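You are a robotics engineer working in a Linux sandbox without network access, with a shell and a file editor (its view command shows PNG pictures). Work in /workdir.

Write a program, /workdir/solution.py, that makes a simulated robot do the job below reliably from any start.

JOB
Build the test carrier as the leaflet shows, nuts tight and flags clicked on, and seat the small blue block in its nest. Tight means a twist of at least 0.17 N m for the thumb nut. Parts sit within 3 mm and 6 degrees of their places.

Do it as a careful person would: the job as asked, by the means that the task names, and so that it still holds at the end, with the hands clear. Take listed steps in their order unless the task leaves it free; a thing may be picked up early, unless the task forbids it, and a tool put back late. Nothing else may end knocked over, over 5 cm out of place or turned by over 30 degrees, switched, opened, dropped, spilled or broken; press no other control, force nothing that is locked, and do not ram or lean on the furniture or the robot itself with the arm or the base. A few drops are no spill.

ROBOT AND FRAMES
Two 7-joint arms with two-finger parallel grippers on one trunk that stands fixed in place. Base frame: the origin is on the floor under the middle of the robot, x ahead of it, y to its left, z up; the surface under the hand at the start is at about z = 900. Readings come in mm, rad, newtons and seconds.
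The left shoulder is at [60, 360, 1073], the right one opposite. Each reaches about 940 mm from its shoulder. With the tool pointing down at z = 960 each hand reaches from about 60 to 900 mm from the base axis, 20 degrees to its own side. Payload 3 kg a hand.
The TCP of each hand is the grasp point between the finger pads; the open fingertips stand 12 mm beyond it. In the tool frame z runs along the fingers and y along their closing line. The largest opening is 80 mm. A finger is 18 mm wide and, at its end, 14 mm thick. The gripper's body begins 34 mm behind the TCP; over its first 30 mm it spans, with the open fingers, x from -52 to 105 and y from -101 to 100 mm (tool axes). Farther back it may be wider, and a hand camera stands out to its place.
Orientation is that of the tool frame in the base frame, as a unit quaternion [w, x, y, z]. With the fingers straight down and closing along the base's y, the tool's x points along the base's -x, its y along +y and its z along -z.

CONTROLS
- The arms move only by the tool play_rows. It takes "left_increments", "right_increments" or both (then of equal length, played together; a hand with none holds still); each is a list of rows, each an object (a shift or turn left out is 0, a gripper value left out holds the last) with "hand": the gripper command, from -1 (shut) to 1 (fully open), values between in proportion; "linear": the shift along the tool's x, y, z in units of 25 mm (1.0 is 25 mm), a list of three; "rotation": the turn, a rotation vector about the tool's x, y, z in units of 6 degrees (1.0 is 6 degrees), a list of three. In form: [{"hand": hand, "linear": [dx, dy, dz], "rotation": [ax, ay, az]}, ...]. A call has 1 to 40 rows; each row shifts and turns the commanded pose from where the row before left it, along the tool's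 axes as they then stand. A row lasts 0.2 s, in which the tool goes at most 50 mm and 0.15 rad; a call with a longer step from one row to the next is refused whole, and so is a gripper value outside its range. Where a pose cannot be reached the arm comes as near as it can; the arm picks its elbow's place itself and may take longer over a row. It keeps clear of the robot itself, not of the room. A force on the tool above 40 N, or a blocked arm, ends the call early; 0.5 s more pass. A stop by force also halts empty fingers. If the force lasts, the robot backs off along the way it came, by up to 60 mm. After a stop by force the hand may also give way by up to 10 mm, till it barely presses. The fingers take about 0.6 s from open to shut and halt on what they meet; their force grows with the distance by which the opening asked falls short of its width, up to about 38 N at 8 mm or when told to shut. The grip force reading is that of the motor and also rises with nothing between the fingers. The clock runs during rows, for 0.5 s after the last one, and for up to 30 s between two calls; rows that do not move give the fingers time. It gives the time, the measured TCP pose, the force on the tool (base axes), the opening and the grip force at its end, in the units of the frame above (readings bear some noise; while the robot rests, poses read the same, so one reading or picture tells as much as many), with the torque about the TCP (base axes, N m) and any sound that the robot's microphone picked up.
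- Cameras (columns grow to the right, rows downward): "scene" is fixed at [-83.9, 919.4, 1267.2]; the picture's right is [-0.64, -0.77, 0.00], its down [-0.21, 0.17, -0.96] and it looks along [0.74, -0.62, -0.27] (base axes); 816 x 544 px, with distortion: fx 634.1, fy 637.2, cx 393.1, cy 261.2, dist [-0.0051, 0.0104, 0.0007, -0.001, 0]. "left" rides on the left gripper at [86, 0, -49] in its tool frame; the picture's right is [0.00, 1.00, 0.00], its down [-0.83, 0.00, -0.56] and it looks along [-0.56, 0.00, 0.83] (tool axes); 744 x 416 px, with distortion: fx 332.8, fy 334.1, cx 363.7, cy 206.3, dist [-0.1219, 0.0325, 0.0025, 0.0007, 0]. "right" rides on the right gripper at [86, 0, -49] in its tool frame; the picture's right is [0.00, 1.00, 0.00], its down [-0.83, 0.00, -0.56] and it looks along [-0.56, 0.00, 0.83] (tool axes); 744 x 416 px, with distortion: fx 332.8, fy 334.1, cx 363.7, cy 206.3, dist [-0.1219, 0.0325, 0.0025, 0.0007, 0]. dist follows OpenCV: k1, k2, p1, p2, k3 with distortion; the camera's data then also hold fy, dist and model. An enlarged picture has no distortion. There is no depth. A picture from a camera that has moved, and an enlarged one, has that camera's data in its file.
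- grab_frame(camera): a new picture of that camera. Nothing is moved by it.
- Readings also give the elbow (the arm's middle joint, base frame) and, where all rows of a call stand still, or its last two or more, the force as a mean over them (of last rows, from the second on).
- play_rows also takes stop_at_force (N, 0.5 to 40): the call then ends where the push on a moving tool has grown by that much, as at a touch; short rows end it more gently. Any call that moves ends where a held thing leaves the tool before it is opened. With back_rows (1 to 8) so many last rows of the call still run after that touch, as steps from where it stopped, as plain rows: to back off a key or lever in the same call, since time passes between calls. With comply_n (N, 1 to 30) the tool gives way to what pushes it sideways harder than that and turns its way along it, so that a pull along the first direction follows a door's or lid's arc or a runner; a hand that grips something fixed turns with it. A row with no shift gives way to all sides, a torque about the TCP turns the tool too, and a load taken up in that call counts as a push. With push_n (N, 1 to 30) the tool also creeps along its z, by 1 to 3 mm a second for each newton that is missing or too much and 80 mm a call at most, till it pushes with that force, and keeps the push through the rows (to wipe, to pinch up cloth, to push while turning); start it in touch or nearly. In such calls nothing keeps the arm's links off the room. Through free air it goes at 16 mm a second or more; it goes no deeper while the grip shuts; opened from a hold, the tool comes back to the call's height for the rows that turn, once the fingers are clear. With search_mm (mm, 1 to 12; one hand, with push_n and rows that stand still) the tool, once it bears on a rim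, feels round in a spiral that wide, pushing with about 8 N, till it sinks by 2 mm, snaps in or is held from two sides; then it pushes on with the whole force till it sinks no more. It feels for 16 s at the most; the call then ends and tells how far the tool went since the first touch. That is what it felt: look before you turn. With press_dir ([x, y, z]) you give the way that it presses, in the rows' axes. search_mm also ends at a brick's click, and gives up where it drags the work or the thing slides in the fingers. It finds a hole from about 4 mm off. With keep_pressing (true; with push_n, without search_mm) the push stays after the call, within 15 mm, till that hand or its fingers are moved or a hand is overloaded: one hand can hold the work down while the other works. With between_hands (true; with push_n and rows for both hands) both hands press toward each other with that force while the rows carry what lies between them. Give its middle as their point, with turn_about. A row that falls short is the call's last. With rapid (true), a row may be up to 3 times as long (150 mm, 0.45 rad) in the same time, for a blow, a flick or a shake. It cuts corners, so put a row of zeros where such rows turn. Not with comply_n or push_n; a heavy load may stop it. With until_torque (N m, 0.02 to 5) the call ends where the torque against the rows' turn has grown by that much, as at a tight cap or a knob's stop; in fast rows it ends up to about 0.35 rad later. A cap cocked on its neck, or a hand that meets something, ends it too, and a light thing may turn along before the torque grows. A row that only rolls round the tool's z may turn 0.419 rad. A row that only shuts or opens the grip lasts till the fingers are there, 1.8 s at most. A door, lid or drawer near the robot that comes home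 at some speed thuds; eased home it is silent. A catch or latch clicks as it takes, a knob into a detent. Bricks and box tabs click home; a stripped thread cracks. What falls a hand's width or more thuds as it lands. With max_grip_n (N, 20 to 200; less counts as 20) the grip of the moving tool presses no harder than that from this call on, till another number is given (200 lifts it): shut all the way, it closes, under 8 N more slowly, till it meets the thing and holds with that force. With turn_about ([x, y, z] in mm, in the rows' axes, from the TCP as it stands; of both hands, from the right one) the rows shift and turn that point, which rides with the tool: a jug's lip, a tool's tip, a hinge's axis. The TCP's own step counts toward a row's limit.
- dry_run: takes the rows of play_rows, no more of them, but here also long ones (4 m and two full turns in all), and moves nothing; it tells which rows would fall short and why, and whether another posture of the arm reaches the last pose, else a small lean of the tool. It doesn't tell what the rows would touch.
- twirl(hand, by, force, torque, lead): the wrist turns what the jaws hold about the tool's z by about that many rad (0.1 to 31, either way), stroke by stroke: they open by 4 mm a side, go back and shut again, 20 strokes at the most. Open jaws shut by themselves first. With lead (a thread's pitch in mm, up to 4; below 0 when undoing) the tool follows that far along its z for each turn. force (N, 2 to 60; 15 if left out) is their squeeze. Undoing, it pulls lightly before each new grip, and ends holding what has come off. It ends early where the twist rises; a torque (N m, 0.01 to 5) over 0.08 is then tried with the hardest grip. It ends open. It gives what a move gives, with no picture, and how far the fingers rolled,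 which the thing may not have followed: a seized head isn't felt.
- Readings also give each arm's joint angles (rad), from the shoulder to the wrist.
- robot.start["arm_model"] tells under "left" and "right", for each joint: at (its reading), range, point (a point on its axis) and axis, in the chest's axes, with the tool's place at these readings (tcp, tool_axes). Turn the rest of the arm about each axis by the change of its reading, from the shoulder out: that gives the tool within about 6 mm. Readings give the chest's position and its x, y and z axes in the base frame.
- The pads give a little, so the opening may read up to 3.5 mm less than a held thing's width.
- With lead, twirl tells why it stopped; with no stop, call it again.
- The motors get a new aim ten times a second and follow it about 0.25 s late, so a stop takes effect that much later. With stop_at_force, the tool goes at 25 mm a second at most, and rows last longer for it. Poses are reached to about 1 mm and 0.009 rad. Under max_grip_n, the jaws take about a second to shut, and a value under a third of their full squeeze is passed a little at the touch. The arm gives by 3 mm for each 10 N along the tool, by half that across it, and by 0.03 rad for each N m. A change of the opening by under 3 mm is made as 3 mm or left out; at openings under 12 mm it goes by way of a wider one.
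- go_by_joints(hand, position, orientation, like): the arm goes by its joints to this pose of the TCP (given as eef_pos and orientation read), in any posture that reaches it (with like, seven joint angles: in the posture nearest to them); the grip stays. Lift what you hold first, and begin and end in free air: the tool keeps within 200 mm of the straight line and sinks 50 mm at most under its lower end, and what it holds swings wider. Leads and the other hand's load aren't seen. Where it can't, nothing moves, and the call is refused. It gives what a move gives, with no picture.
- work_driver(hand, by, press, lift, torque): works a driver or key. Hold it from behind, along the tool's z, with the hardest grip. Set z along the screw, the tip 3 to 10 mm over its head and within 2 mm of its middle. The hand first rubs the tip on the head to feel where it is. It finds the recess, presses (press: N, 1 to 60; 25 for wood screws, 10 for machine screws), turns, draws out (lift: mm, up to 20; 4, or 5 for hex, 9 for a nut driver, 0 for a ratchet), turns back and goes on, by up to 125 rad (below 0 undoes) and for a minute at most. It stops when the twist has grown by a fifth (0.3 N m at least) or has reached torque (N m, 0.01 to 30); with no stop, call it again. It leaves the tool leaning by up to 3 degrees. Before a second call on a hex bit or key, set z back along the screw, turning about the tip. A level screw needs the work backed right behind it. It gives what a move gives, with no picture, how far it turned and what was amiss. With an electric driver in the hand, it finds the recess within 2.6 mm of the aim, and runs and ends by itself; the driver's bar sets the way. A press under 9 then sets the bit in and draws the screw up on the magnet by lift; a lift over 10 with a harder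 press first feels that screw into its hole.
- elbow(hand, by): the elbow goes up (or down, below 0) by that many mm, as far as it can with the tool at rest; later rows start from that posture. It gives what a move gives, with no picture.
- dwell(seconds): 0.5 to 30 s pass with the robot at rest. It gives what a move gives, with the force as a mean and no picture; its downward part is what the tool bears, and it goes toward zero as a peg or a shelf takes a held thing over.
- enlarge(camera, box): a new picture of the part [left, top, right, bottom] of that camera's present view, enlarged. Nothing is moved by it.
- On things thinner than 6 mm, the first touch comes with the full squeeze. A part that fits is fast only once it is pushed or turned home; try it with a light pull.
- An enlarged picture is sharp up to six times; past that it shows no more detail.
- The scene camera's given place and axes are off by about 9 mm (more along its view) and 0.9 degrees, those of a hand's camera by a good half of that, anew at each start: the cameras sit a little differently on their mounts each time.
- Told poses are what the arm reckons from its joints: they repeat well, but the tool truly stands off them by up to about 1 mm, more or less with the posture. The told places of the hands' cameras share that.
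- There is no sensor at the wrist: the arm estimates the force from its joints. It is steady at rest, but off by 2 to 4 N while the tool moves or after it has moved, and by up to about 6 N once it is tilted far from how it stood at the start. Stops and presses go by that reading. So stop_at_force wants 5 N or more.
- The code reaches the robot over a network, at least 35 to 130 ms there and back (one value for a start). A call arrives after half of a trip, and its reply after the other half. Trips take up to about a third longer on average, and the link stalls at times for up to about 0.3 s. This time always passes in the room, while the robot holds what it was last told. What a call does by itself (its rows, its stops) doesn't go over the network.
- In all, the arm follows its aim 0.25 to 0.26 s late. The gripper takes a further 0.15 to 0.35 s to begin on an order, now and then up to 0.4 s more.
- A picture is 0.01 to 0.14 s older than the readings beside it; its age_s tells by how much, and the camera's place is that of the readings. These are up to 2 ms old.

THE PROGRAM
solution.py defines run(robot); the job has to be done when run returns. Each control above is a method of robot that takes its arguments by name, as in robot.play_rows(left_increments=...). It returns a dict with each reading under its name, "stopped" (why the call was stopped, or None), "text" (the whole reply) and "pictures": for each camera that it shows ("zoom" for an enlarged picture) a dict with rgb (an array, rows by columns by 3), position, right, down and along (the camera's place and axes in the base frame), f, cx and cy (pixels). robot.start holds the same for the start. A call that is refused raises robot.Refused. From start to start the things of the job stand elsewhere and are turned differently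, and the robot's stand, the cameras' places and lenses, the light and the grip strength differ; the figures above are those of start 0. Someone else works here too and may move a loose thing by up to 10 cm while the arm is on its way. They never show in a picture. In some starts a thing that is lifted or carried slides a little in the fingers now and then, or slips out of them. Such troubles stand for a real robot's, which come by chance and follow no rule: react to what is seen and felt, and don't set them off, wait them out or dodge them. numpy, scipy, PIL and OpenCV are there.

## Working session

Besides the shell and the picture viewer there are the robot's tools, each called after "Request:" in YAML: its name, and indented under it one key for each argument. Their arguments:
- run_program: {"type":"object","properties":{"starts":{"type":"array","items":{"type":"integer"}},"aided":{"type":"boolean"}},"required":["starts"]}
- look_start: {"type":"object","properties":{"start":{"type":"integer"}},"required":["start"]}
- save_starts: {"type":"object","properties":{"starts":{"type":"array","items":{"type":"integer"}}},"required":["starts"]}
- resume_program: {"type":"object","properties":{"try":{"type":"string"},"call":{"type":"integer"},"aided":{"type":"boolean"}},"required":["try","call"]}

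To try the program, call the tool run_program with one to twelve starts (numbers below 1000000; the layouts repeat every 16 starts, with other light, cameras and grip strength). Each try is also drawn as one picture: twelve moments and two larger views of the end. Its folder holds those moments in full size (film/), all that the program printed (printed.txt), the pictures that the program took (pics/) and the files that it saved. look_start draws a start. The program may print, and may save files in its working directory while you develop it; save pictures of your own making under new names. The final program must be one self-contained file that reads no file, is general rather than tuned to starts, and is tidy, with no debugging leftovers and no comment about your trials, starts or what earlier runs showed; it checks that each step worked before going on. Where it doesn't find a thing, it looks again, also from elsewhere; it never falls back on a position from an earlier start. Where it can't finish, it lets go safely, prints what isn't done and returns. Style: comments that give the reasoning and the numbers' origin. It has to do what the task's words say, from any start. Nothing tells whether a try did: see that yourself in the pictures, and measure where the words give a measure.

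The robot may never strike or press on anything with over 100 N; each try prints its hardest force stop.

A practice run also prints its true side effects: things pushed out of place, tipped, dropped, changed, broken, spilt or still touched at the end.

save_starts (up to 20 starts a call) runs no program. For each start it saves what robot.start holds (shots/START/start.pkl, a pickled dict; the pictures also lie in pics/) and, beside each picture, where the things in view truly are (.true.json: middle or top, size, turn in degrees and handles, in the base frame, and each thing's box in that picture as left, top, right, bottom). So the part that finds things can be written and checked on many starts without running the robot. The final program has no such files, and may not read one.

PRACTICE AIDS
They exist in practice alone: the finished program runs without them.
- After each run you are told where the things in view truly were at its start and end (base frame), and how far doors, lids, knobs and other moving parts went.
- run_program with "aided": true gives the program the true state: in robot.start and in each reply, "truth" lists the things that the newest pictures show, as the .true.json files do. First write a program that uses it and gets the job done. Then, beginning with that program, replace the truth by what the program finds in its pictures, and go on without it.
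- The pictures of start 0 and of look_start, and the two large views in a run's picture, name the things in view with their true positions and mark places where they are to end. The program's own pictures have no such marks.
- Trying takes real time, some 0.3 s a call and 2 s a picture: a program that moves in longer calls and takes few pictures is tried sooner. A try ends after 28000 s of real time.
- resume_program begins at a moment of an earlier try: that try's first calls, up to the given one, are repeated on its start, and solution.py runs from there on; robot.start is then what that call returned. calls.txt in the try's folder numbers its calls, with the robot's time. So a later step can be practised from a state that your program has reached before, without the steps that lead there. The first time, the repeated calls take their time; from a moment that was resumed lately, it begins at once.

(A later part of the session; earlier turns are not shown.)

Request:
run_program:
  starts: [2,9,11,13,14,3]
  aided: true

```text
start 2: the program ran to its end; ended at 150 s after 77 calls; force stops 0; side effects: none; picture: runs/019_start2/film.png
truly, at the start (base frame, mm): belt jig middle [534.0, 51.0, 935.0], turned -101.0 degrees; belt bracket middle [519.0, 207.0, 915.0], turned -5.0 degrees; carrier puck middle [538.0, -134.0, 912.0], turned -106.0 degrees; spacer middle [692.0, -91.0, 908.0], turned -170.0 degrees; washer middle [413.0, 127.0, 914.0], turned -91.0 degrees; spacer middle [644.0, 109.0, 908.0], turned 165.0 degrees; washer middle [412.0, 73.0, 914.0], turned -91.0 degrees; small block middle [757.0, -160.0, 922.0], turned -89.0 degrees; thumb nut middle [660.0, -198.0, 913.0], turned -75.0 degrees; sensor flag middle [445.0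, -56.0, 913.0], turned -154.0 degrees; thumb nut middle [470.0, -241.0, 913.0], turned 55.0 degrees; sensor flag middle [528.0, -257.0, 913.0], turned 106.0 degrees; parts rest middle [519.0, 207.0, 906.0], turned -5.0 degrees; parts rest middle [412.0, 100.0, 906.0], turned -1.0 degrees; plastic cup middle [700.0, 220.0, 938.0], turned -90.0 degrees; plastic cup middle [710.0, 100.0, 938.0], turned -90.0 degrees
truly, at the end (base frame, mm): belt jig middle [534.0, 51.0, 935.0], turned -101.0 degrees; belt bracket middle [534.0, 50.0, 926.0], turned 80.0 degrees; carrier puck middle [538.0, -134.0, 912.0], turned -106.0 degrees; spacer middle [692.0, -91.0, 908.0], turned -170.0 degrees; washer middle [413.0, 127.0, 914.0], turned -91.0 degrees; spacer middle [541.0, 90.0, 937.0], turned 170.0 degrees; washer middle [412.0, 73.0, 914.0], turned -91.0 degrees; small block middle [757.0, -160.0, 922.0], turned -89.0 degrees; thumb nut middle [660.0, -198.0, 913.0], turned -75.0 degrees; sensor flag middle [445.0, -56.0, 913.0], turned -154.0 degrees; thumb nut middle [470.0, -241.0, 913.0], turned 55.0 degrees; sensor flag middle [528.0, -257.0, 913.0], turned 106.0 degrees; carrier leaflet middle [539.0, 501.0, 1033.0], turned -86.0 degrees
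truly, parts that move: sugar syrup pump slides from 0 (shut) to 13 (open) mm: -0 at the start, -0 to -0 on the way, -0 at the end; main switch turns from 0 (shut) to 90 (open) degrees: 0 at the start, 0 to 0 on the way, 0 at the end
Not done: row 1 steps farther than a row can; nothing moved

start 9: the program ran to its end; ended at 654 s after 306 calls; force stops 0; side effects: tc flag0 is still touched; picture: runs/019_start9/film.png
truly, at the start (base frame, mm): belt jig middle [475.0, 48.0, 935.0], turned 87.0 degrees; belt bracket middle [526.0, 176.0, 915.0], turned -9.0 degrees; carrier puck middle [450.0, -112.0, 912.0], turned 1.0 degrees; spacer middle [618.0, -235.0, 908.0], turned -54.0 degrees; washer middle [368.0, 125.0, 914.0], turned -84.0 degrees; spacer middle [529.0, -222.0, 908.0], turned 70.0 degrees; washer middle [373.0, 72.0, 914.0], turned -84.0 degrees; small block middle [744.0, -105.0, 922.0], turned -88.0 degrees; thumb nut middle [526.0, -307.0, 913.0], turned -75.0 degrees; sensor flag middle [595.0, -28.0, 913.0], turned 24.0 degrees; thumb nut middle [394.0, -193.0, 913.0], turned -99.0 degrees; sensor flag middle [581.0, -178.0, 913.0], turned 133.0 degrees; spirit measure middle [660.0, 280.0, 944.0], turned -90.0 degrees; plastic cup middle [650.0, 170.0, 938.0], turned -90.0 degrees; parts rest middle [526.0, 176.0, 906.0], turned -9.0 degrees; carrier leaflet middle [477.0, 461.0, 1033.0], turned -84.0 degrees
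truly, at the end (base frame, mm): belt jig middle [475.0, 49.0, 935.0], turned 87.0 degrees; belt bracket middle [475.0, 49.0, 926.0], turned 87.0 degrees; carrier puck middle [475.0, 49.0, 956.0], turned 87.0 degrees; spacer middle [473.0, 8.0, 937.0], turned -34.0 degrees; washer middle [473.0, 9.0, 955.0], turned -101.0 degrees; spacer middle [477.0, 88.0, 937.0], turned 90.0 degrees; washer middle [477.0, 89.0, 955.0], turned -118.0 degrees; small block middle [744.0, -105.0, 922.0], turned -88.0 degrees; thumb nut middle [473.0, 9.0, 970.0], turned -58.0 degrees; sensor flag middle [435.0, 51.0, 967.0], turned 6.0 degrees; thumb nut middle [477.0, 89.0, 970.0], turned -93.0 degrees; sensor flag middle [581.0, -178.0, 913.0], turned 133.0 degrees; parts rest middle [370.0, 98.0, 906.0], turned 6.0 degrees; parts rest middle [526.0, 176.0, 906.0], turned -9.0 degrees; plastic cup middle [660.0, 50.0, 938.0], turned -90.0 degrees; main switch middle [341.0, 0.0, 770.0], turned to 0.0 degrees (shut 0.0, open 90.0)
truly, parts that move: sugar syrup pump slides from 0 (shut) to 13 (open) mm: -0 at the start, -0 to -0 on the way, -0 at the end; first lane key slides from 0 (shut) to 5 (open) mm: -0 at the start, -0 to -0 on the way, -0 at the end; main switch turns from 0 (shut) to 90 (open) degrees: 0 at the start, 0 to 0 on the way, 0 at the end
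the right hand stopped 10 mm short (None): trying again
Not done: the right hand stopped 10 mm short (None)

start 11: the program ran to its end; ended at 628 s after 313 calls; force stops 0; side effects: tc flag0 is still touched; picture: runs/019_start11/film.png
truly, at the start (base frame, mm): belt jig middle [531.0, 176.0, 935.0], turned -91.0 degrees; belt bracket middle [579.0, 306.0, 915.0], turned -30.0 degrees; carrier puck middle [705.0, 51.0, 912.0], turned -64.0 degrees; spacer middle [425.0, 27.0, 908.0], turned 140.0 degrees; washer middle [433.0, 142.0, 914.0], turned -88.0 degrees; spacer middle [569.0, 3.0, 908.0], turned 10.0 degrees; washer middle [435.0, 88.0, 914.0], turned -88.0 degrees; small block middle [485.0, 4.0, 922.0], turned -96.0 degrees; thumb nut middle [702.0, -143.0, 913.0], turned -99.0 degrees; sensor flag middle [621.0, 146.0, 913.0], turned 51.0 degrees; thumb nut middle [604.0, -103.0, 913.0], turned 71.0 degrees; sensor flag middle [435.0, -113.0, 913.0], turned -54.0 degrees; carrier leaflet middle [524.0, 604.0, 1033.0], turned -84.0 degrees; parts rest middle [579.0, 306.0, 906.0], turned -30.0 degrees; parts rest middle [434.0, 115.0, 906.0], turned 2.0 degrees; plastic cup middle [700.0, 320.0, 938.0], turned -90.0 degrees
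truly, at the end (base frame, mm): belt jig middle [531.0, 176.0, 935.0], turned -91.0 degrees; belt bracket middle [531.0, 176.0, 926.0], turned -90.0 degrees; carrier puck middle [531.0, 176.0, 956.0], turned -91.0 degrees; spacer middle [530.0, 136.0, 937.0], turned 155.0 degrees; washer middle [532.0, 216.0, 955.0], turned -74.0 degrees; spacer middle [531.0, 215.0, 937.0], turned 24.0 degrees; washer middle [531.0, 135.0, 955.0], turned -89.0 degrees; small block middle [485.0, 4.0, 922.0], turned -96.0 degrees; thumb nut middle [531.0, 136.0, 970.0], turned -93.0 degrees; sensor flag middle [491.0, 176.0, 967.0], turned 64.0 degrees; thumb nut middle [532.0, 216.0, 970.0], turned 82.0 degrees; sensor flag middle [435.0, -113.0, 913.0], turned -54.0 degrees; parts rest middle [434.0, 115.0, 906.0], turned 2.0 degrees; parts rest middle [579.0, 306.0, 906.0], turned -30.0 degrees; plastic cup middle [710.0, 200.0, 938.0], turned -90.0 degrees; main switch middle [391.0, 150.0, 770.0], turned to 0.0 degrees (shut 0.0, open 90.0)
truly, parts that move: sugar syrup pump slides from 0 (shut) to 13 (open) mm: -0 at the start, -0 to -0 on the way, -0 at the end; main switch turns from 0 (shut) to 90 (open) degrees: 0 at the start, 0 to 0 on the way, 0 at the end
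the right hand stopped 42 mm short (stopped in row 7 (right hand): the held thing left the tool; the commanded pose is now the measured one): trying again
the right hand stopped 9 mm short (None): trying again
Not done: the right hand stopped 9 mm short (None)

start 13: the program ran to its end; ended at 275 s after 103 calls; force stops 0; side effects: tc bracket is still touched; picture: runs/019_start13/film.png
truly, at the start (base frame, mm): belt jig middle [551.0, 84.0, 935.0], turned 12.0 degrees; belt bracket middle [492.0, 197.0, 915.0], turned -14.0 degrees; carrier puck middle [506.0, -190.0, 912.0], turned 101.0 degrees; spacer middle [505.0, -37.0, 908.0], turned -165.0 degrees; washer middle [423.0, 76.0, 914.0], turned -103.0 degrees; spacer middle [709.0, -13.0, 908.0], turned 4.0 degrees; washer middle [412.0, 23.0, 914.0], turned -103.0 degrees; small block middle [802.0, 50.0, 922.0], turned 18.0 degrees; thumb nut middle [775.0, -248.0, 913.0], turned -105.0 degrees; sensor flag middle [763.0, -57.0, 913.0], turned -167.0 degrees; thumb nut middle [631.0, -128.0, 913.0], turned 0.0 degrees; sensor flag middle [408.0, -151.0, 913.0], turned -37.0 degrees; parts rest middle [492.0, 197.0, 906.0], turned -14.0 degrees; plastic cup middle [700.0, 220.0, 938.0], turned -90.0 degrees; plastic cup middle [710.0, 100.0, 938.0], turned -90.0 degrees; parts rest middle [418.0, 49.0, 906.0], turned -13.0 degrees
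truly, at the end (base frame, mm): belt jig middle [552.0, 86.0, 935.0], turned 12.0 degrees; belt bracket middle [554.0, 85.0, 1007.0], turned 12.0 degrees; carrier puck middle [506.0, -190.0, 912.0], turned 101.0 degrees; spacer middle [505.0, -37.0, 908.0], turned -165.0 degrees; washer middle [423.0, 76.0, 914.0], turned -103.0 degrees; spacer middle [709.0, -13.0, 908.0], turned 4.0 degrees; washer middle [412.0, 23.0, 914.0], turned -103.0 degrees; small block middle [802.0, 50.0, 922.0], turned 18.0 degrees; thumb nut middle [775.0, -248.0, 913.0], turned -105.0 degrees; sensor flag middle [763.0, -57.0, 913.0], turned -167.0 degrees; thumb nut middle [631.0, -128.0, 913.0], turned 0.0 degrees; sensor flag middle [408.0, -151.0, 913.0], turned -37.0 degrees; parts rest middle [418.0, 49.0, 906.0], turned -13.0 degrees; parts rest middle [492.0, 197.0, 906.0], turned -14.0 degrees; plastic cup middle [710.0, 100.0, 938.0], turned -90.0 degrees; plastic cup middle [700.0, 220.0, 938.0], turned -90.0 degrees
truly, parts that move: sugar syrup pump slides from 0 (shut) to 13 (open) mm: -0 at the start, -0 to -0 on the way, -0 at the end; main switch turns from 0 (shut) to 90 (open) degrees: 0 at the start, 0 to 0 on the way, 0 at the end
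the bracket does not go on: trying again
the bracket does not go on: trying again
the bracket does not go on: trying again
the bracket does not go on: trying again
the bracket does not go on: trying again
the bracket does not go on: trying again
Not done: the bracket could not be put in its place

start 14: the program ran to its end; ended at 96 s after 51 calls; force stops 0; side effects: none; picture: runs/019_start14/film.png
truly, at the start (base frame, mm): belt jig middle [474.0, 139.0, 935.0], turned -100.0 degrees; belt bracket middle [416.0, 275.0, 915.0], turned -10.0 degrees; carrier puck middle [781.0, -11.0, 912.0], turned -72.0 degrees; spacer middle [399.0, 24.0, 908.0], turned 41.0 degrees; washer middle [366.0, 131.0, 914.0], turned -90.0 degrees; spacer middle [429.0, -34.0, 908.0], turned -37.0 degrees; washer middle [366.0, 77.0, 914.0], turned -90.0 degrees; small block middle [592.0, 107.0, 922.0], turned 100.0 degrees; thumb nut middle [406.0, -103.0, 913.0], turned 178.0 degrees; sensor flag middle [682.0, 86.0, 913.0], turned -46.0 degrees; thumb nut middle [516.0, -151.0, 913.0], turned 64.0 degrees; sensor flag middle [511.0, -217.0, 913.0], turned 43.0 degrees; carrier leaflet middle [467.0, 558.0, 1033.0], turned -84.0 degrees; spirit measure middle [660.0, 430.0, 944.0], turned -90.0 degrees; plastic cup middle [650.0, 320.0, 938.0], turned -90.0 degrees; parts rest middle [416.0, 275.0, 906.0], turned -10.0 degrees
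truly, at the end (base frame, mm): belt jig middle [474.0, 139.0, 935.0], turned -100.0 degrees; belt bracket middle [416.0, 275.0, 915.0], turned -10.0 degrees; carrier puck middle [781.0, -11.0, 912.0], turned -72.0 degrees; spacer middle [399.0, 24.0, 908.0], turned 41.0 degrees; washer middle [366.0, 131.0, 914.0], turned -90.0 degrees; spacer middle [429.0, -34.0, 908.0], turned -37.0 degrees; washer middle [366.0, 77.0, 914.0], turned -90.0 degrees; small block middle [592.0, 107.0, 922.0], turned 100.0 degrees; thumb nut middle [406.0, -103.0, 913.0], turned 178.0 degrees; sensor flag middle [682.0, 86.0, 913.0], turned -46.0 degrees; thumb nut middle [516.0, -151.0, 913.0], turned 64.0 degrees; sensor flag middle [511.0, -217.0, 913.0], turned 43.0 degrees; carrier leaflet middle [467.0, 558.0, 1033.0], turned -84.0 degrees; parts rest middle [416.0, 275.0, 906.0], turned -10.0 degrees
truly, parts that move: sugar syrup pump slides from 0 (shut) to 13 (open) mm: -0 at the start, -0 to -0 on the way, -0 at the end
Not done: row 2 steps farther than a row can; nothing moved

start 3: the program ran to its end; ended at 629 s after 307 calls; force stops 0; side effects: tc flag1 is still touched; picture: runs/019_start3/film.png
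truly, at the start (base frame, mm): belt jig middle [530.0, 10.0, 935.0], turned -90.0 degrees; belt bracket middle [519.0, 139.0, 915.0], turned 2.0 degrees; carrier puck middle [566.0, -139.0, 912.0], turned 91.0 degrees; spacer middle [793.0, -66.0, 908.0], turned 113.0 degrees; washer middle [430.0, 19.0, 914.0], turned -78.0 degrees; spacer middle [678.0, -47.0, 908.0], turned -81.0 degrees; washer middle [441.0, -34.0, 914.0], turned -78.0 degrees; small block middle [673.0, -216.0, 922.0], turned 24.0 degrees; thumb nut middle [433.0, -325.0, 913.0], turned 163.0 degrees; sensor flag middle [636.0, 52.0, 913.0], turned -97.0 degrees; thumb nut middle [614.0, -46.0, 913.0], turned 0.0 degrees; sensor flag middle [480.0, -137.0, 913.0], turned 157.0 degrees; carrier leaflet middle [534.0, 439.0, 1033.0], turned -86.0 degrees; parts rest middle [519.0, 139.0, 906.0], turned 2.0 degrees; plastic cup middle [700.0, 170.0, 938.0], turned -90.0 degrees; spirit measure middle [710.0, 280.0, 944.0], turned -90.0 degrees
truly, at the end (base frame, mm): belt jig middle [530.0, 11.0, 935.0], turned -90.0 degrees; belt bracket middle [530.0, 11.0, 926.0], turned 90.0 degrees; carrier puck middle [530.0, 11.0, 956.0], turned 90.0 degrees; spacer middle [530.0, -29.0, 937.0], turned 127.0 degrees; washer middle [530.0, 51.0, 955.0], turned -109.0 degrees; spacer middle [530.0, 51.0, 937.0], turned -80.0 degrees; washer middle [530.0, -29.0, 955.0], turned -80.0 degrees; small block middle [673.0, -216.0, 922.0], turned 24.0 degrees; thumb nut middle [530.0, -29.0, 970.0], turned 174.0 degrees; sensor flag middle [636.0, 52.0, 913.0], turned -97.0 degrees; thumb nut middle [530.0, 51.0, 970.0], turned -11.0 degrees; sensor flag middle [490.0, 12.0, 967.0], turned 141.0 degrees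; parts rest middle [435.0, -8.0, 906.0], turned 12.0 degrees; parts rest middle [519.0, 139.0, 906.0], turned 2.0 degrees; plastic cup middle [710.0, 50.0, 938.0], turned -90.0 degrees; plastic cup middle [700.0, 170.0, 938.0], turned -90.0 degrees
truly, parts that move: sugar syrup pump slides from 0 (shut) to 13 (open) mm: -0 at the start, -0 to -0 on the way, -0 at the end; main switch turns from 0 (shut) to 90 (open) degrees: 0 at the start, 0 to 0 on the way, 0 at the end
the right hand stopped 9 mm short (None): trying again
Not done: the right hand stopped 9 mm short (None)
```

```bash
cd /workdir; wc -l src/*; cat build.sh dev/exp.sh dev/lg.sh; ls runs | tail -20
```

```text
  138 src/10_base.py
  185 src/20_shapes.py
  276 src/30_vision.py
  209 src/40_arm.py
  226 src/50_plan.py
  170 src/60_bench.py
  268 src/70_job.py
 1472 total
#!/bin/sh
# build.sh [dev]: concatenates src into solution.py
cd /workdir; cat src/*.py > solution.py
[ "$1" = dev ] && cat dev/hook.py >> solution.py
python -m py_compile solution.py && wc -l solution.py
#!/bin/sh
# exp.sh FILE: src + hook + an experiment's run()
cd /workdir; cat src/*.py dev/hook.py $1 > solution.py; python -m py_compile solution.py
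#!/bin/sh
# lg.sh RUN from-pattern to-pattern
awk -v a="$2" -v b="$3" 'index($0,a){p=1} p{print} p&&b!=""&&index($0,b){exit}' runs/$1/log.txt | sed 's/stopped in row \([0-9]*\) ([a-z]* hand): the force on the tool changed by as much.*/STOP(force) row \1/; s/play_ //; s/  */ /g; s/\[ /[/g; s/ truetilt/ tt/g' | cut -c1-${W:-200}
012_start8
012_start9
013_start11
013_start13
013_start2
013_start9
014_start13
015_start13
016_start13
017_start13
018_start11
018_start13
018_start2
018_start9
019_start11
019_start13
019_start14
019_start2
019_start3
019_start9
```

```bash
cd /workdir; cat src/10_base* src/20_shapes*
```

```text
"""Builds the leaflet's test carrier on the belt jig and seats the blue block in its nest.

Every thing on the counter is known by its shape alone. The hand cameras survey the counter,
and the shapes are found and fitted in their pictures. For each part the program then plans a
grasp that keeps the hand clear, looks again from close by, lifts the part, measures how it sits
in the fingers and where it has to go, lowers it by feel and checks the result in a new picture.

Lengths are in mm and angles in degrees, unless noted. A pose is a 4 x 4 matrix.
"""
import functools
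import itertools
from typing import NamedTuple

import cv2
import numpy as np
from scipy.ndimage import gaussian_filter1d, maximum_filter
from scipy.spatial.transform import Rotation

COUNTER = 900.0   # height of the work surface


class Trouble(Exception):
    """A step has not worked; the text says what was seen or felt."""


# ------------------------------------------------------------------------------------ geometry

def shift(x=0.0, y=0.0, z=0.0):
    pose = np.eye(4)
    pose[:3, 3] = x, y, z
    return pose


def turn(axis, angle):
    i, j = {'x': (1, 2), 'y': (2, 0), 'z': (0, 1)}[axis]
    pose = np.eye(4)
    pose[i, i] = pose[j, j] = np.cos(np.radians(angle))
    pose[j, i] = np.sin(np.radians(angle))
    pose[i, j] = -pose[j, i]
    return pose


def twist(step):
    """The pose of a small shift (first three entries) and rotation vector (last three, rad)."""
    pose = shift(*step[:3])
    pose[:3, :3] = Rotation.from_rotvec(step[3:]).as_matrix()
    return pose


def inverse(pose):
    back = np.eye(4)
    back[:3, :3] = pose[:3, :3].T
    back[:3, 3] = -pose[:3, 3] @ pose[:3, :3]
    return back


def apply(pose, points):
    return np.asarray(points, float) @ pose[:3, :3].T + pose[:3, 3]


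def unit(vectors):
    return vectors / np.maximum(np.linalg.norm(vectors, axis=-1, keepdims=True), 1e-9)


def heading(vector):
    return np.degrees(np.arctan2(vector[1], vector[0]))


def wrap(angle, period=360):
    return (angle + period / 2) % period - period / 2


def raised(pose, height):
    return shift(z=height) @ pose


def apart(a, b):
    """Distance between two poses as seen from above."""
    return np.linalg.norm(a[:2, 3] - b[:2, 3])


class Solid:
    """A box or a cylinder (about its z), given by the pose of its middle and its half sizes."""

    def __init__(self, pose, half, is_round=False):
        self.pose, self.half, self.is_round = pose, np.array(half, float), is_round
        self.back = inverse(pose)
        reach = np.abs(pose[:3, :3]) @ self.half[:, None]
        self.bounds = pose[:3, 3:] - reach, pose[:3, 3:] + reach

    def distance(self, points):
        """Distance of each point from the surface, negative inside."""
        local = np.abs(apply(self.back, points))
        if self.is_round:
            local = np.stack([np.hypot(local[:, 0], local[:, 1]), local[:, 2]], 1) - self.half[1:]
        else:
            local = local - self.half
        return np.linalg.norm(np.maximum(local, 0), axis=1) + np.minimum(local.max(1), 0)

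    def lowest(self, pose):
        """Height of the lowest corner when the solid's owner is at this pose."""
        row = (pose @ self.pose)[2]
        return row[3] - np.abs(row[:3]) @ self.half

    def hides(self, points, eye, grow):
        """Which points the solid, grown by so much all round, hides from the eye."""
        start, half = apply(self.back, points), self.half + grow
        ray = apply(self.back, eye) - start + 1e-9
        low, high = (-half - start) / ray, (half - start) / ray
        enter, leave = np.minimum(low, high).max(1), np.maximum(low, high).min(1)
        if self.is_round:
            square = (ray[:, :2] ** 2).sum(1)
            middle = -(ray[:, :2] * start[:, :2]).sum(1) / square
            chord = middle ** 2 - ((start[:, :2] ** 2).sum(1) - half[0] ** 2) / square
            chord = np.sqrt(np.maximum(chord, 0))
            enter, leave = np.maximum(enter, middle - chord), np.minimum(leave, middle + chord)
        return np.maximum(enter, 0) < np.minimum(leave, 1)

    def surface(self, step):
        """Points all over the surface, about a step apart."""
        ticks = [np.linspace(-h, h, int(np.ceil(2 * h / step)) + 1) for h in self.half]
        grid = np.stack(np.meshgrid(*ticks), -1).reshape(-1, 3)
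        grid = grid[(np.abs(grid) >= self.half - 1e-6).any(1)]
        if self.is_round:
            grid[:, :2] = unit(grid[:, :2]) * np.abs(grid[:, :2]).max(1, keepdims=True)
        return apply(self.pose, grid)


def box(x, y, z, frame=np.eye(4)):
    """A box between the given pairs of limits."""
    limits = np.array([x, y, z], float)
    return Solid(frame @ shift(*limits.mean(1)), np.ptp(limits, axis=1) / 2)


def cylinder(radius, z, x=0.0, y=0.0):
    return Solid(shift(x, y, np.mean(z)), (radius, radius, np.ptp(z) / 2), True)


# -------------------------------------------------------------------------------------- shapes
# Sizes were measured in close-up pictures of the parts. A shape's origin is the middle of its
# underside. An edge is a table with a row for each point: place, direction and kind.

STEP, DARK_LINE, FAR_SIDE = range(3)   # FAR_SIDE: a rounded rim, sharp only against what is behind


def line(start, end, count, kind=STEP):
    start, end = np.array(start, float), np.array(end, float)
    along = (np.arange(count)[:, None] + 0.5) / count
    return np.c_[start + along * (end - start), np.tile(unit(end - start), (count, 1)),
                 np.full(count, kind)]


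def circle(radius, z, count, x=0.0, y=0.0, kind=STEP):
    angle = 2 * np.pi * (np.arange(count) + 0.5) / count
    cos, sin, one = np.cos(angle), np.sin(angle), np.ones(count)
    return np.c_[x + radius * cos, y + radius * sin, z * one, -sin, cos, 0 * one, kind * one]


def rectangle(half_x, half_y, z, step):
    corners = [(half_x, half_y, z), (-half_x, half_y, z), (-half_x, -half_y, z), (half_x, -half_y, z)]
    return np.vstack([line(a, b, max(3, round(np.linalg.norm(np.subtract(a, b)) / step)))
                      for a, b in zip(corners, corners[1:] + corners[:1])])


class Shape:
    """solids: what takes up room and hides things. edges: what shows in a picture.
    columns: upright cylinders (radius, z, x, y), whose outline depends on the eye.
    period: the turn about z that brings the shape back onto itself, 0 for a round one."""

    def __init__(self, name, solids, edges, columns=(), period=0, paint=None, clear=False, step=3):
        self.name, self.solids, self.edges = name, solids, np.vstack(edges)
        self.columns, self.period, self.paint, self.clear = columns, period, paint, clear
        self.points = np.vstack([s.surface(step) for s in solids])
        self.radius = np.linalg.norm(self.points[:, :2], axis=1).max()
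        self.height = self.points[:, 2].max()

    def hides(self, points, eye, grow):
        hidden = np.zeros(len(points), bool)
        for solid in () if self.clear else self.solids:
            hidden |= solid.hides(points, eye, grow)
        return hidden

    def seen_from(self, eye):
        """The edge points that an eye at this place (in the shape's frame) can see."""
        edges = [self.edges]
        for radius, z, x, y in self.columns:
            towards = eye[:2] - (x, y)
            spread = np.arccos(min(1.0, radius / np.linalg.norm(towards)))
            for angle in np.arctan2(towards[1], towards[0]) + np.array([spread, -spread]):
                foot = x + radius * np.cos(angle), y + radius * np.sin(angle)
                edges.append(line((*foot, z[0]), (*foot, z[1]), 7))
        edges = np.vstack(edges)
        facing = ((eye - edges[:, :3])[:, :2] * np.c_[edges[:, 4], -edges[:, 3]]).sum(1) > 0
        edges = edges[~(facing & (edges[:, 6] == FAR_SIDE))]
        # Edge points lie in the middle of their chamfers, a little inside the solids.
        ray = unit(eye - edges[:, :3])
        return edges[~self.hides(edges[:, :3] + 1.5 * ray, eye, -0.6)]


SIDES = (1, -1)
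STUD = 40.0        # the jig's studs and the puck's holes and pins lie this far off the middle
BELT = 23.0        # height of the pattern on the jig's belt
DECK = 24.0        # height of the belt's top, on which the carrier is built
STUD_TOP = 71.0
REST = 13.0        # bracket and washers wait on rests of this height

JIG = Shape(
    'jig',
    [box((-75, 75), (-50, 50), (0, DECK))] + [cylinder(3, (DECK, STUD_TOP), s * STUD) for s in SIDES],
    # The belt is a tan field of 13 slats between two side strips, with dark gaps.
    [line((x, -20, BELT), (x, 20, BELT), 5, DARK_LINE) for x in (np.arange(12) - 5.5) * 136 / 13]
    + [line((-62, s * 24.68, BELT), (62, s * 24.68, BELT), 14, DARK_LINE) for s in SIDES]
    + [rectangle(67.5, 34.36, BELT, 6)],
    period=180)

REST_BAR = Shape('bracket rest', [box((-50, 50), (-10, 10), (0, REST))], [rectangle(50, 10, REST, 6)],
                 period=180)

RAIL = Shape(   # it is known by the two washers on it
    'washer rail', [box((-42.5, 42.5), (-8, 8), (0, 4)), box((-42.5, 42.5), (-3.5, 3.5), (4, REST))],
    [rectangle(42.5, 8, 3, 6)] + [circle(r, REST + 2.8, n, s * 27) for s in SIDES for r, n in ((8.8, 24), (3.7, 10))],
    period=180)

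BRACKET = Shape(
    'bracket', [box((-54, 54), (-14, 14), (0, 5))],
    [rectangle(53.8, 13.8, 4.8, 4)] + [circle(3.6, 5, 12, s * STUD) for s in SIDES], period=180)

SPACER = Shape(
    'spacer', [cylinder(9, (0, 16))],
    [circle(8.7, 15.7, 28), circle(8.7, 0.3, 28), circle(3.9, 15.7, 12)], [(9, (1, 15), 0, 0)],
    paint='black')

PUCK = Shape(
    'puck',
    [cylinder(50, (0, 8))] + [cylinder(3, (8, 20), 0, s * STUD) for s in SIDES]
    + [box((-27.3, 27.3), (24, 27.3), (8, 24), turn('z', a)) for a in (0, 90, 180, 270)],
    [circle(49.8, 7.8, 56), rectangle(27.3, 27.3, 24, 4), rectangle(24.8, 24.8, 24, 4)]
    + [circle(3.6, 8, 12, s * STUD) for s in SIDES],
    [(3, (9, 19), 0, s * STUD) for s in SIDES], period=180)

WASHER = Shape('washer', [cylinder(9, (0, 3))], [circle(8.8, 2.8, 32), circle(8.8, 0.2, 32), circle(3.7, 2.8, 16)])

NUT = Shape(
    'thumb nut', [cylinder(7.5, (0, 14)), cylinder(12.3, (14, 27))],
    [circle(12, 26.8, 36), circle(12, 14.3, 36), circle(7.2, 0.3, 20), circle(3.8, 26.8, 12)],
    [(12.3, (15, 26), 0, 0), (7.5, (1, 13), 0, 0)], paint='brass')

FLAG = Shape(
    'flag', [cylinder(7.5, (0, 24.4)), cylinder(6.6, (24.4, 25.6))],
    [circle(6.7, 25.2, 28, kind=FAR_SIDE), circle(7.3, 0.2, 28)], [(7.5, (1, 23), 0, 0)], paint='orange')

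BLOCK = Shape(
    'block', [box((-22.5, 22.5), (-22.5, 22.5), (0, 45))],
    [rectangle(22.2, 22.2, 44.7, 4), rectangle(22.2, 22.2, 0.3, 6)]
    + [line((x, y, 2), (x, y, 43), 6) for x in (-22.2, 22.2) for y in (-22.2, 22.2)],
    period=90, paint='blue')

# The bar's things that stand higher than the hand's body does when it grasps a part.
CUP = Shape('cup', [cylinder(41, (0, 75))], [circle(40.5, 75, 60)], clear=True, step=4)
MEASURE = Shape('spirit measure', [cylinder(22, (0, 88))], [circle(21.5, 88, 40)])


def leaflet():
    """A board of 420 x 300 that leans back at 62 degrees on a flat foot and a prop, printed with a grid."""
    face = shift(y=-94) @ turn('x', 62)
    marks = [line((-200, v, 0), (200, v, 0), 40, DARK_LINE) for v in (8.5, 97.2, 185.5)]
    marks += [line((u, 100, 0), (u, 272, 0), 14, DARK_LINE) for u in (-201, -100.5, 0, 100.5, 201)]
    marks += [line((s * 210, 10, 0), (s * 210, 295, 0), 30) for s in SIDES]
    marks = np.vstack(marks)
    marks[:, :3], marks[:, 3:6] = apply(face, marks[:, :3]), marks[:, 3:6] @ face[:3, :3].T
    solids = [box((-210, 210), (0, 300), (-4, 0), face), box((-128, 128), (0, 90), (0, 150))]
    foot = [line((s * 210, -94, 2), (s * 210, 96, 2), 40) for s in SIDES]
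    return Shape('leaflet', solids, [marks] + foot, step=6)


LEAFLET = leaflet()


@functools.cache
def fingers(opening):
    """The fingers in the tool frame: a pad 18 wide and 14 thick, on a shank that flares outward."""
    solids, edges = [], []
    for s in SIDES:
        face = s * opening / 2
        solids += [box((-8.7, 8.7), (face, face + s * 14), (-5, 12)),
                   box((-10.5, 10.5), (face + s * 8, face + s * 21), (-15, -5)),
                   box((-10.5, 10.5), (face + s * 12, face + s * 27), (-34, -15))]
        # Three borders of the black pad: its rounded tip, its far corner and its seam with the shank.
        # They run so that the pad is on their left as the camera sees them.
        for start, end in (((7.83, 1.5, 11 - s / 10), (7.83, 8, 11 - s / 10)), ((-8.5, 7, -4.94), (-8.5, 1, -4.94)),
                           ((8.45, 9.4, 9), (8.45, 9.4, -4))):
            edges.append(line(*[(x, face + s * y, z) for x, y, z in (start, end)[::s]], 12))
    return Shape('fingers', solids, edges)


class Thing:
    """A shape at a place: in the base frame, or in the frame of the thing that it sits on."""

    def __init__(self, shape, pose, on=None):
        self.shape, self.local, self.on = shape, pose, on

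    @property
    def pose(self):
        return self.local if self.on is None else self.on.pose @ self.local

    def put(self, pose, on=None):
        self.local, self.on = pose if on is None else inverse(on.pose) @ pose, on

    def carriers(self):
        """The thing itself and all that it moves with."""
        return [self] + (self.on.carriers() if self.on else [])

    def points(self):
        return apply(self.pose, self.shape.points)

    def overlaps(self, other):
        """Whether a good part of the thing would be inside the other one."""
        if apart(self.pose, other.pose) > self.shape.radius + other.shape.radius:
            return False
        points = apply(inverse(other.pose), self.points())
        return np.mean(np.min([solid.distance(points) for solid in other.shape.solids], 0) < -1.5) > 0.05
```

```bash
cd /workdir; cat src/30_vision*
```

```text
# -------------------------------------------------------------------------------------- seeing

def nominal_mount():
    """A hand camera's pose in the tool frame as the robot's description gives it."""
    mount = shift(86, 0, -49)
    mount[:3, :3] = unit(np.array([[0, 1, 0], [-0.83, 0, -0.56], [-0.56, 0, 0.83]])).T
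    return mount


class View:
    """An undistorted picture from a hand camera, with the tool's pose when it was taken."""

    def __init__(self, picture, tool, camera, opening):
        self.tool, self.camera = tool, camera
        self.fingers = Thing(fingers(round(opening, 1)), tool)
        self.lens = np.array([[picture['f'], 0, picture['cx']], [0, picture['f'], picture['cy']], [0, 0, 1]])
        self.image = cv2.GaussianBlur(picture['rgb'].astype(np.float32), (0, 0), 0.8) + 12   # never black

    @property
    def pose(self):
        return self.tool @ self.camera.local

    def project(self, points):
        """Pixels and depths of points of the base frame."""
        local = apply(inverse(self.pose), points) @ self.lens.T
        return local[:, :2] / np.maximum(local[:, 2:], 1e-3), local[:, 2]

    def rays(self, pixels):
        return np.c_[pixels, np.ones(len(pixels))] @ np.linalg.inv(self.lens).T @ self.pose[:3, :3].T

    def hidden(self, points, things, grow):
        hidden = np.zeros(len(points), bool)
        for thing in things:
            back = inverse(thing.pose)
            hidden |= thing.shape.hides(apply(back, points), apply(back, self.pose[:3, 3]), grow)
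        return hidden

    def visible_edges(self, thing, others):
        """Places, directions and kinds of those edge points of a thing that this picture shows."""
        pose = thing.pose
        edges = thing.shape.seen_from(apply(inverse(pose), self.pose[:3, 3]))
        points, along = apply(pose, edges[:, :3]), edges[:, 3:6] @ pose[:3, :3].T
        pixels, depth = self.project(points)
        shown = (depth > 20) & (pixels > 4).all(1) & (pixels < np.array(self.image.shape[1::-1]) - 5).all(1)
        shown &= np.linalg.norm(np.cross(unit(points - self.pose[:3, 3]), along), axis=1) > 0.25
        lifted = points + 2 * unit(self.pose[:3, 3] - points)   # clear of what the thing stands on
        shown &= ~self.hidden(lifted, [t for t in (self.fingers, *others) if t is not thing], 0.7)
        return points[shown], along[shown], edges[shown, 6]

    def sample(self, pixels):
        pixels = pixels.astype(np.float32)
        return cv2.remap(self.image, pixels[..., 0], pixels[..., 1], cv2.INTER_LINEAR,
                         borderMode=cv2.BORDER_REPLICATE)

    def trace(self, points, along, kinds, reach):
        """Looks across each expected edge point, up to reach mm either way, for the real edge.
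        Gives the normal of the plane through the eye and that edge, the size of a pixel there,
        and whether there is an edge at all."""
        pixels, depth = self.project(points)
        ahead = unit(self.project(points + 0.1 * along)[0] - pixels)
        across = np.c_[ahead[:, 1], -ahead[:, 0]]
        size = depth / self.lens[0, 0]
        span = max(2.5, reach / np.median(size))
        offsets = np.arange(-int(span) - 4, int(span) + 4.1, 0.5)
        spots = pixels[:, None] + across[:, None] * offsets[:, None]
        profile = np.mean([self.sample(spots + k * ahead[:, None]) for k in range(-2, 3)], 0)
        profile /= profile.mean((1, 2), keepdims=True)   # contrast counts, not the light's strength
        step = np.linalg.norm(np.gradient(profile, 0.5, axis=1), axis=2) / np.sqrt(3)
        width = max(1.5, 0.8 / np.median(size))
        ridge = gaussian_filter1d(profile.mean(2), width, axis=1, order=2) * 2 * width
        response = np.where((kinds == DARK_LINE)[:, None], ridge, step)
        peaks = (response == maximum_filter(response, (1, 3))) & (np.abs(offsets) <= span)
        # The root lets a faint edge where it is expected win over a bold one farther off.
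        best = (np.sqrt(np.maximum(response, 0)) * np.exp(-(offsets / span) ** 2) * peaks).argmax(1)
        best, rows = np.clip(best, 1, len(offsets) - 2), np.arange(len(points))
        before, peak, after = (response[rows, best + k] for k in (-1, 0, 1))
        found = offsets[best] + 0.25 * (before - after) / np.minimum(before - 2 * peak + after, -1e-9)
        is_edge = peaks[rows, best] & (peak > 0.012)   # about three times the pictures' grain
        return unit(np.cross(self.rays(pixels + found[:, None] * across), along)), size, is_edge


def fit(sightings, freedom, reaches, others=()):
    """Moves things and cameras till the things' edges lie on those in the pictures.

    sightings: pairs of a view and a thing in it. freedom: for each thing or camera that may move,
    how far it may be off along and about its own x, y and z. reaches: how far edges are looked
    for, in one round after another. Gives the share of the edge points that match in the end."""
    loose = list(freedom)
    spread = np.concatenate([np.r_[freedom[t][:3], np.radians(freedom[t][3:])] for t in loose]) + 1e-6
    moved = np.zeros(len(spread))
    for reach in (*reaches, reaches[-1]):
        misses, slopes, sizes, expected = [], [], [], 0
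        for view, thing in sightings:
            points, along, kinds = view.visible_edges(thing, others)
            if len(points) < 6:
                continue
            expected += len(points)
            normals, size, is_edge = view.trace(points, along, kinds, reach)
            points, normals = points[is_edge], normals[is_edge]
            slope = np.zeros((len(points), len(loose), 6))
            for mover, pose, sign in [(t, t.pose, 1) for t in thing.carriers()] + [(view.camera, view.pose, -1)]:
                if mover in freedom:
                    own = normals @ pose[:3, :3]
                    slope[:, loose.index(mover)] = sign * np.c_[own, np.cross(apply(inverse(pose), points), own)]
            misses.append(((points - view.pose[:3, 3]) * normals).sum(1))
            slopes.append(slope.reshape(len(points), len(spread)))
            sizes.append(size[is_edge])
        if expected < 12:
            return 0.0
        miss, slope = np.concatenate(misses), np.vstack(slopes)
        noise = np.hypot(0.15, 0.35 * np.concatenate(sizes))   # the shape's own error and the picture's
        step = np.zeros(len(spread))
        for tolerance in (reach, reach / 2, reach / 4, reach / 8):
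            weight = 1 / (1 + ((miss + slope @ step) / np.maximum(1.5 * noise, tolerance)) ** 2) ** 2
            weight /= 4 * noise ** 2   # neighbouring points err alike: about four count as one
            step = -np.linalg.solve((slope.T * weight) @ slope + np.diag(spread ** -2),
                                    (slope.T * weight) @ miss + moved / spread ** 2)
        moved += step
        for mover, change in zip(loose, step.reshape(-1, 6)):
            mover.local = mover.local @ twist(change)
    return np.sum(np.abs(miss + slope @ step) < 2.5 * noise) / expected


def settle(thing, views, others, reach=4.0):
    """Slides a thing that rests on something level into the place where the views show it."""
    frame = Thing(None, shift(*thing.pose[:3, 3]))
    thing.put(thing.pose, frame)
    freedom = {frame: (reach, reach, 0, 0, 0, 4)}
    match = fit([(view, thing) for view in views], freedom, (reach, reach * 0.6, reach * 0.35), others)
    thing.put(thing.pose)
    return match


def find_fingers(views):
    """Corrects a camera's place on its mount by where it sees the hand's own fingers."""
    view = views[0]
    brightest = cv2.GaussianBlur(np.max([v.image.mean(2) for v in views], 0), (0, 0), 1.5)
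    edges = view.fingers.shape.edges
    mount = view.camera.local
    inward = 1.2 * unit(np.cross(edges[:, :3] - mount[:3, 3], edges[:, 3:6]))
    errors = np.stack(np.meshgrid(*[np.arange(-15, 15.1, 1.25)] * 3), -1).reshape(-1, 1, 3)   # 3 sigma of the mount
    shades = []
    for side in SIDES:
        local = (apply(inverse(mount), edges[:, :3] + side * inward) - errors) @ view.lens.T
        pixels = (local[..., :2] / local[..., 2:]).astype(np.float32)
        shades.append(np.log(cv2.remap(brightest, pixels[..., 0], pixels[..., 1], cv2.INTER_LINEAR,
                                       borderMode=cv2.BORDER_REPLICATE)))
    view.camera.local = mount @ shift(*errors[np.clip(shades[1] - shades[0], -0.5, 0.5).mean(1).argmax(), 0])
    return fit([(v, v.fingers) for v in views], {view.camera: (3, 3, 3, 0.3, 0.3, 0.3)}, (2, 1, 0.6))


class Overhead:
    """Several views laid over one another as seen from straight above. For a chosen height, what
    lies at that height falls on the same spot in all of them, and everything else is smeared."""
    CELL = 2   # mm

    def __init__(self, views, x, y, others):
        self.views, self.others, self.layers = views, others, {}
        self.corner = np.array([x[0], y[0]])
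        self.size = int((x[1] - x[0]) / self.CELL), int((y[1] - y[0]) / self.CELL)
        self.cells = np.stack(np.meshgrid(*map(np.arange, self.size)), -1) * self.CELL + self.corner
        self.sources = [self.source(view) for view in views]

    def source(self, view):
        """The picture's logarithm, balanced to the pale counter, and where it shows the counter."""
        height, width = view.image.shape[:2]
        pixels = np.stack(np.meshgrid(np.arange(2, width, 4), np.arange(2, height, 4)), -1)
        rays, eye = view.rays(pixels.reshape(-1, 2)), view.pose[:3, 3]
        floor = eye + rays * (COUNTER + 10 - eye[2]) / np.minimum(rays[:, 2:], -1e-3)
        free = ~view.hidden(floor, [view.fingers], 3) & ~view.hidden(floor, self.others, 1)
        free = cv2.resize(free.reshape(pixels.shape[:2]).astype(np.float32), (width, height))
        image = np.log(view.image)
        flat = image[::4, ::4].reshape(-1, 3)
        return image - np.median(flat[flat.sum(1) > np.median(flat.sum(1))], 0), free

    def layer(self, z):
        """At height z: the edges (their doubled direction as a complex number, so that light on
        dark counts like dark on light), the mean colour, and how many views show each cell."""
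        if z not in self.layers:
            edges, colour, count = 0, 0, 0
            fine = (self.size[0] * self.CELL, self.size[1] * self.CELL)
            first = self.corner - (self.CELL - 1) / 2
            for view, (image, free) in zip(self.views, self.sources):
                plane = view.lens @ (inverse(view.pose) @ shift(*first, z))[:3, [0, 1, 3]]
                flags = cv2.INTER_LINEAR | cv2.WARP_INVERSE_MAP
                flat = cv2.warpPerspective(image, plane, fine, flags=flags, borderMode=cv2.BORDER_REPLICATE)
                shown = self.coarse(cv2.warpPerspective(free, plane, fine, flags=flags)) > 0.99
                dx, dy = (cv2.Sobel(flat, -1, *order, scale=1 / 8) for order in ((1, 0), (0, 1)))
                xx, yy, xy = (self.coarse(product).mean(2) for product in (dx * dx, dy * dy, dx * dy))
                # A step of 1.5 % per mm counts half: less is grain or a soft shadow.
                edges = edges + shown * (yy - xx - 2j * xy) / (xx + yy + 0.015 ** 2)
                colour = colour + shown[..., None] * self.coarse(flat)
                count = count + shown
            self.layers[z] = edges / np.maximum(count, 1), colour / np.maximum(count, 1)[..., None], count
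        return self.layers[z]

    def coarse(self, image):
        return cv2.resize(image, self.size, interpolation=cv2.INTER_AREA)

    def gather(self, image, points, weights):
        """For each cell, the weighted sum of the image at these offsets from it."""
        reach = int(np.abs(points).max() / self.CELL) + 2
        kernel = np.zeros((2 * reach + 1,) * 2, np.float32)
        column, row = (points / self.CELL + reach).T
        for up, right in itertools.product((0, 1), repeat=2):
            share = np.abs(1 - up - row % 1) * np.abs(1 - right - column % 1)
            np.add.at(kernel, (row.astype(int) + up, column.astype(int) + right), weights * share)
        return cv2.filter2D(image.astype(np.float32), -1, kernel, borderType=cv2.BORDER_CONSTANT)

    def edge_score(self, shape, stance):
        """How well the shape's level edges, as seen from above, match at each cell: up to 1."""
        edges = shape.seen_from(apply(inverse(stance), (0.1, 0.1, 1e5)))
        points, along = apply(stance, edges[:, :3]), edges[:, 3:6] @ stance[:3, :3].T
        level = np.abs(along[:, 2]) < 0.01
        points, doubled = points[level], (along[level, 0] + 1j * along[level, 1]) ** 2
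        heights, score = np.round(points[:, 2]), 0
        for z in np.unique(heights):
            field, here = self.layer(z)[0], heights == z
            score = score + self.gather(field.real, points[here, :2], doubled[here].real)
            score = score + self.gather(field.imag, points[here, :2], doubled[here].imag)
        return score / len(points)

    def paint_score(self, shape, stance):
        """How much more of the shape's colour there is in its place than round about: up to 1."""
        points = apply(stance, shape.points)
        red, green, blue = np.moveaxis(self.layer(np.round(points[:, 2].mean()))[1], -1, 0)
        paint = np.clip(PAINTS[shape.paint](red - green, green - blue, (red + green + blue) / 3), 0, 1)
        inner = points[:, :2] * 0.7
        outer = points[:, :2] + unit(points[:, :2]) * (8 + shape.height / 2)
        outer = outer[shape.solids[0].distance(apply(inverse(stance), np.c_[outer, points[:, 2]])) > 6]
        return self.gather(paint, inner, 1 / len(inner)) - self.gather(paint, outer, 1 / len(outer))

    def candidates(self, shape, stance, yaws=None):
        """Poses of a shape that stands like stance, the likeliest first, each with its score."""
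        if yaws is None:   # steps that move the shape's far points by less than two cells
            yaws = np.arange(0, shape.period, min(10, 200 / shape.radius)) if shape.period else [0]
        best, best_yaw = np.full(self.size[::-1], -9.0), np.zeros(self.size[::-1])
        for yaw in yaws:
            turned = turn('z', yaw) @ stance
            score = self.edge_score(shape, turned)
            if shape.paint:
                score = (score + self.paint_score(shape, turned)) / 2
            best_yaw[score > best] = yaw
            best = np.maximum(best, score)
        rows, columns = np.nonzero((best == maximum_filter(best, 9)) & (best > 0.25))
        order = np.argsort(-best[rows, columns])
        for cell in zip(rows[order], columns[order]):
            yield shift(*self.cells[cell]) @ turn('z', best_yaw[cell]) @ stance, best[cell]

    def find(self, shape, count, known, stances=None, yaws=None, least=1.15):
        """Up to count things of this shape that stand in none of the known things. Each is judged
        by its score and the share of its edges that match; real parts get 1.3 to 1.8 in all."""
        found = []
        for stance in stances or [shift(z=COUNTER)]:
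            guesses = ((Thing(shape, pose), score) for pose, score in self.candidates(shape, stance, yaws))
            free = (guess for guess in guesses if not any(guess[0].overlaps(t) for t in known))
            for thing, score in itertools.islice(free, count + 2):
                reach = max(4.0, shape.radius / 30)
                found.append((score + settle(thing, self.views, known, reach), thing))
        things = []
        for worth, thing in sorted(found, key=lambda entry: -entry[0]):
            if worth >= least and not any(thing.overlaps(t) or apart(thing.pose, t.pose) < 10 for t in things):
                things.append(thing)
        return things[:count]


# How surely a colour is a part's, from the logarithms of red over green, green over blue and the
# brightness, all against the counter's. The limits lie midway between the parts' colours.
PAINTS = {
    'orange': lambda rg, gb, light: np.minimum((rg - 0.25) / 0.15, (gb - 0.2) / 0.2),
    'brass': lambda rg, gb, light: np.minimum((0.4 - rg) / 0.1, (gb - 0.2) / 0.25),
    'blue': lambda rg, gb, light: (-rg - 0.35) / 0.25,
    'black': lambda rg, gb, light: np.minimum((-light - 0.4) / 0.4, (0.45 - np.hypot(rg, gb)) / 0.2),
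}
```

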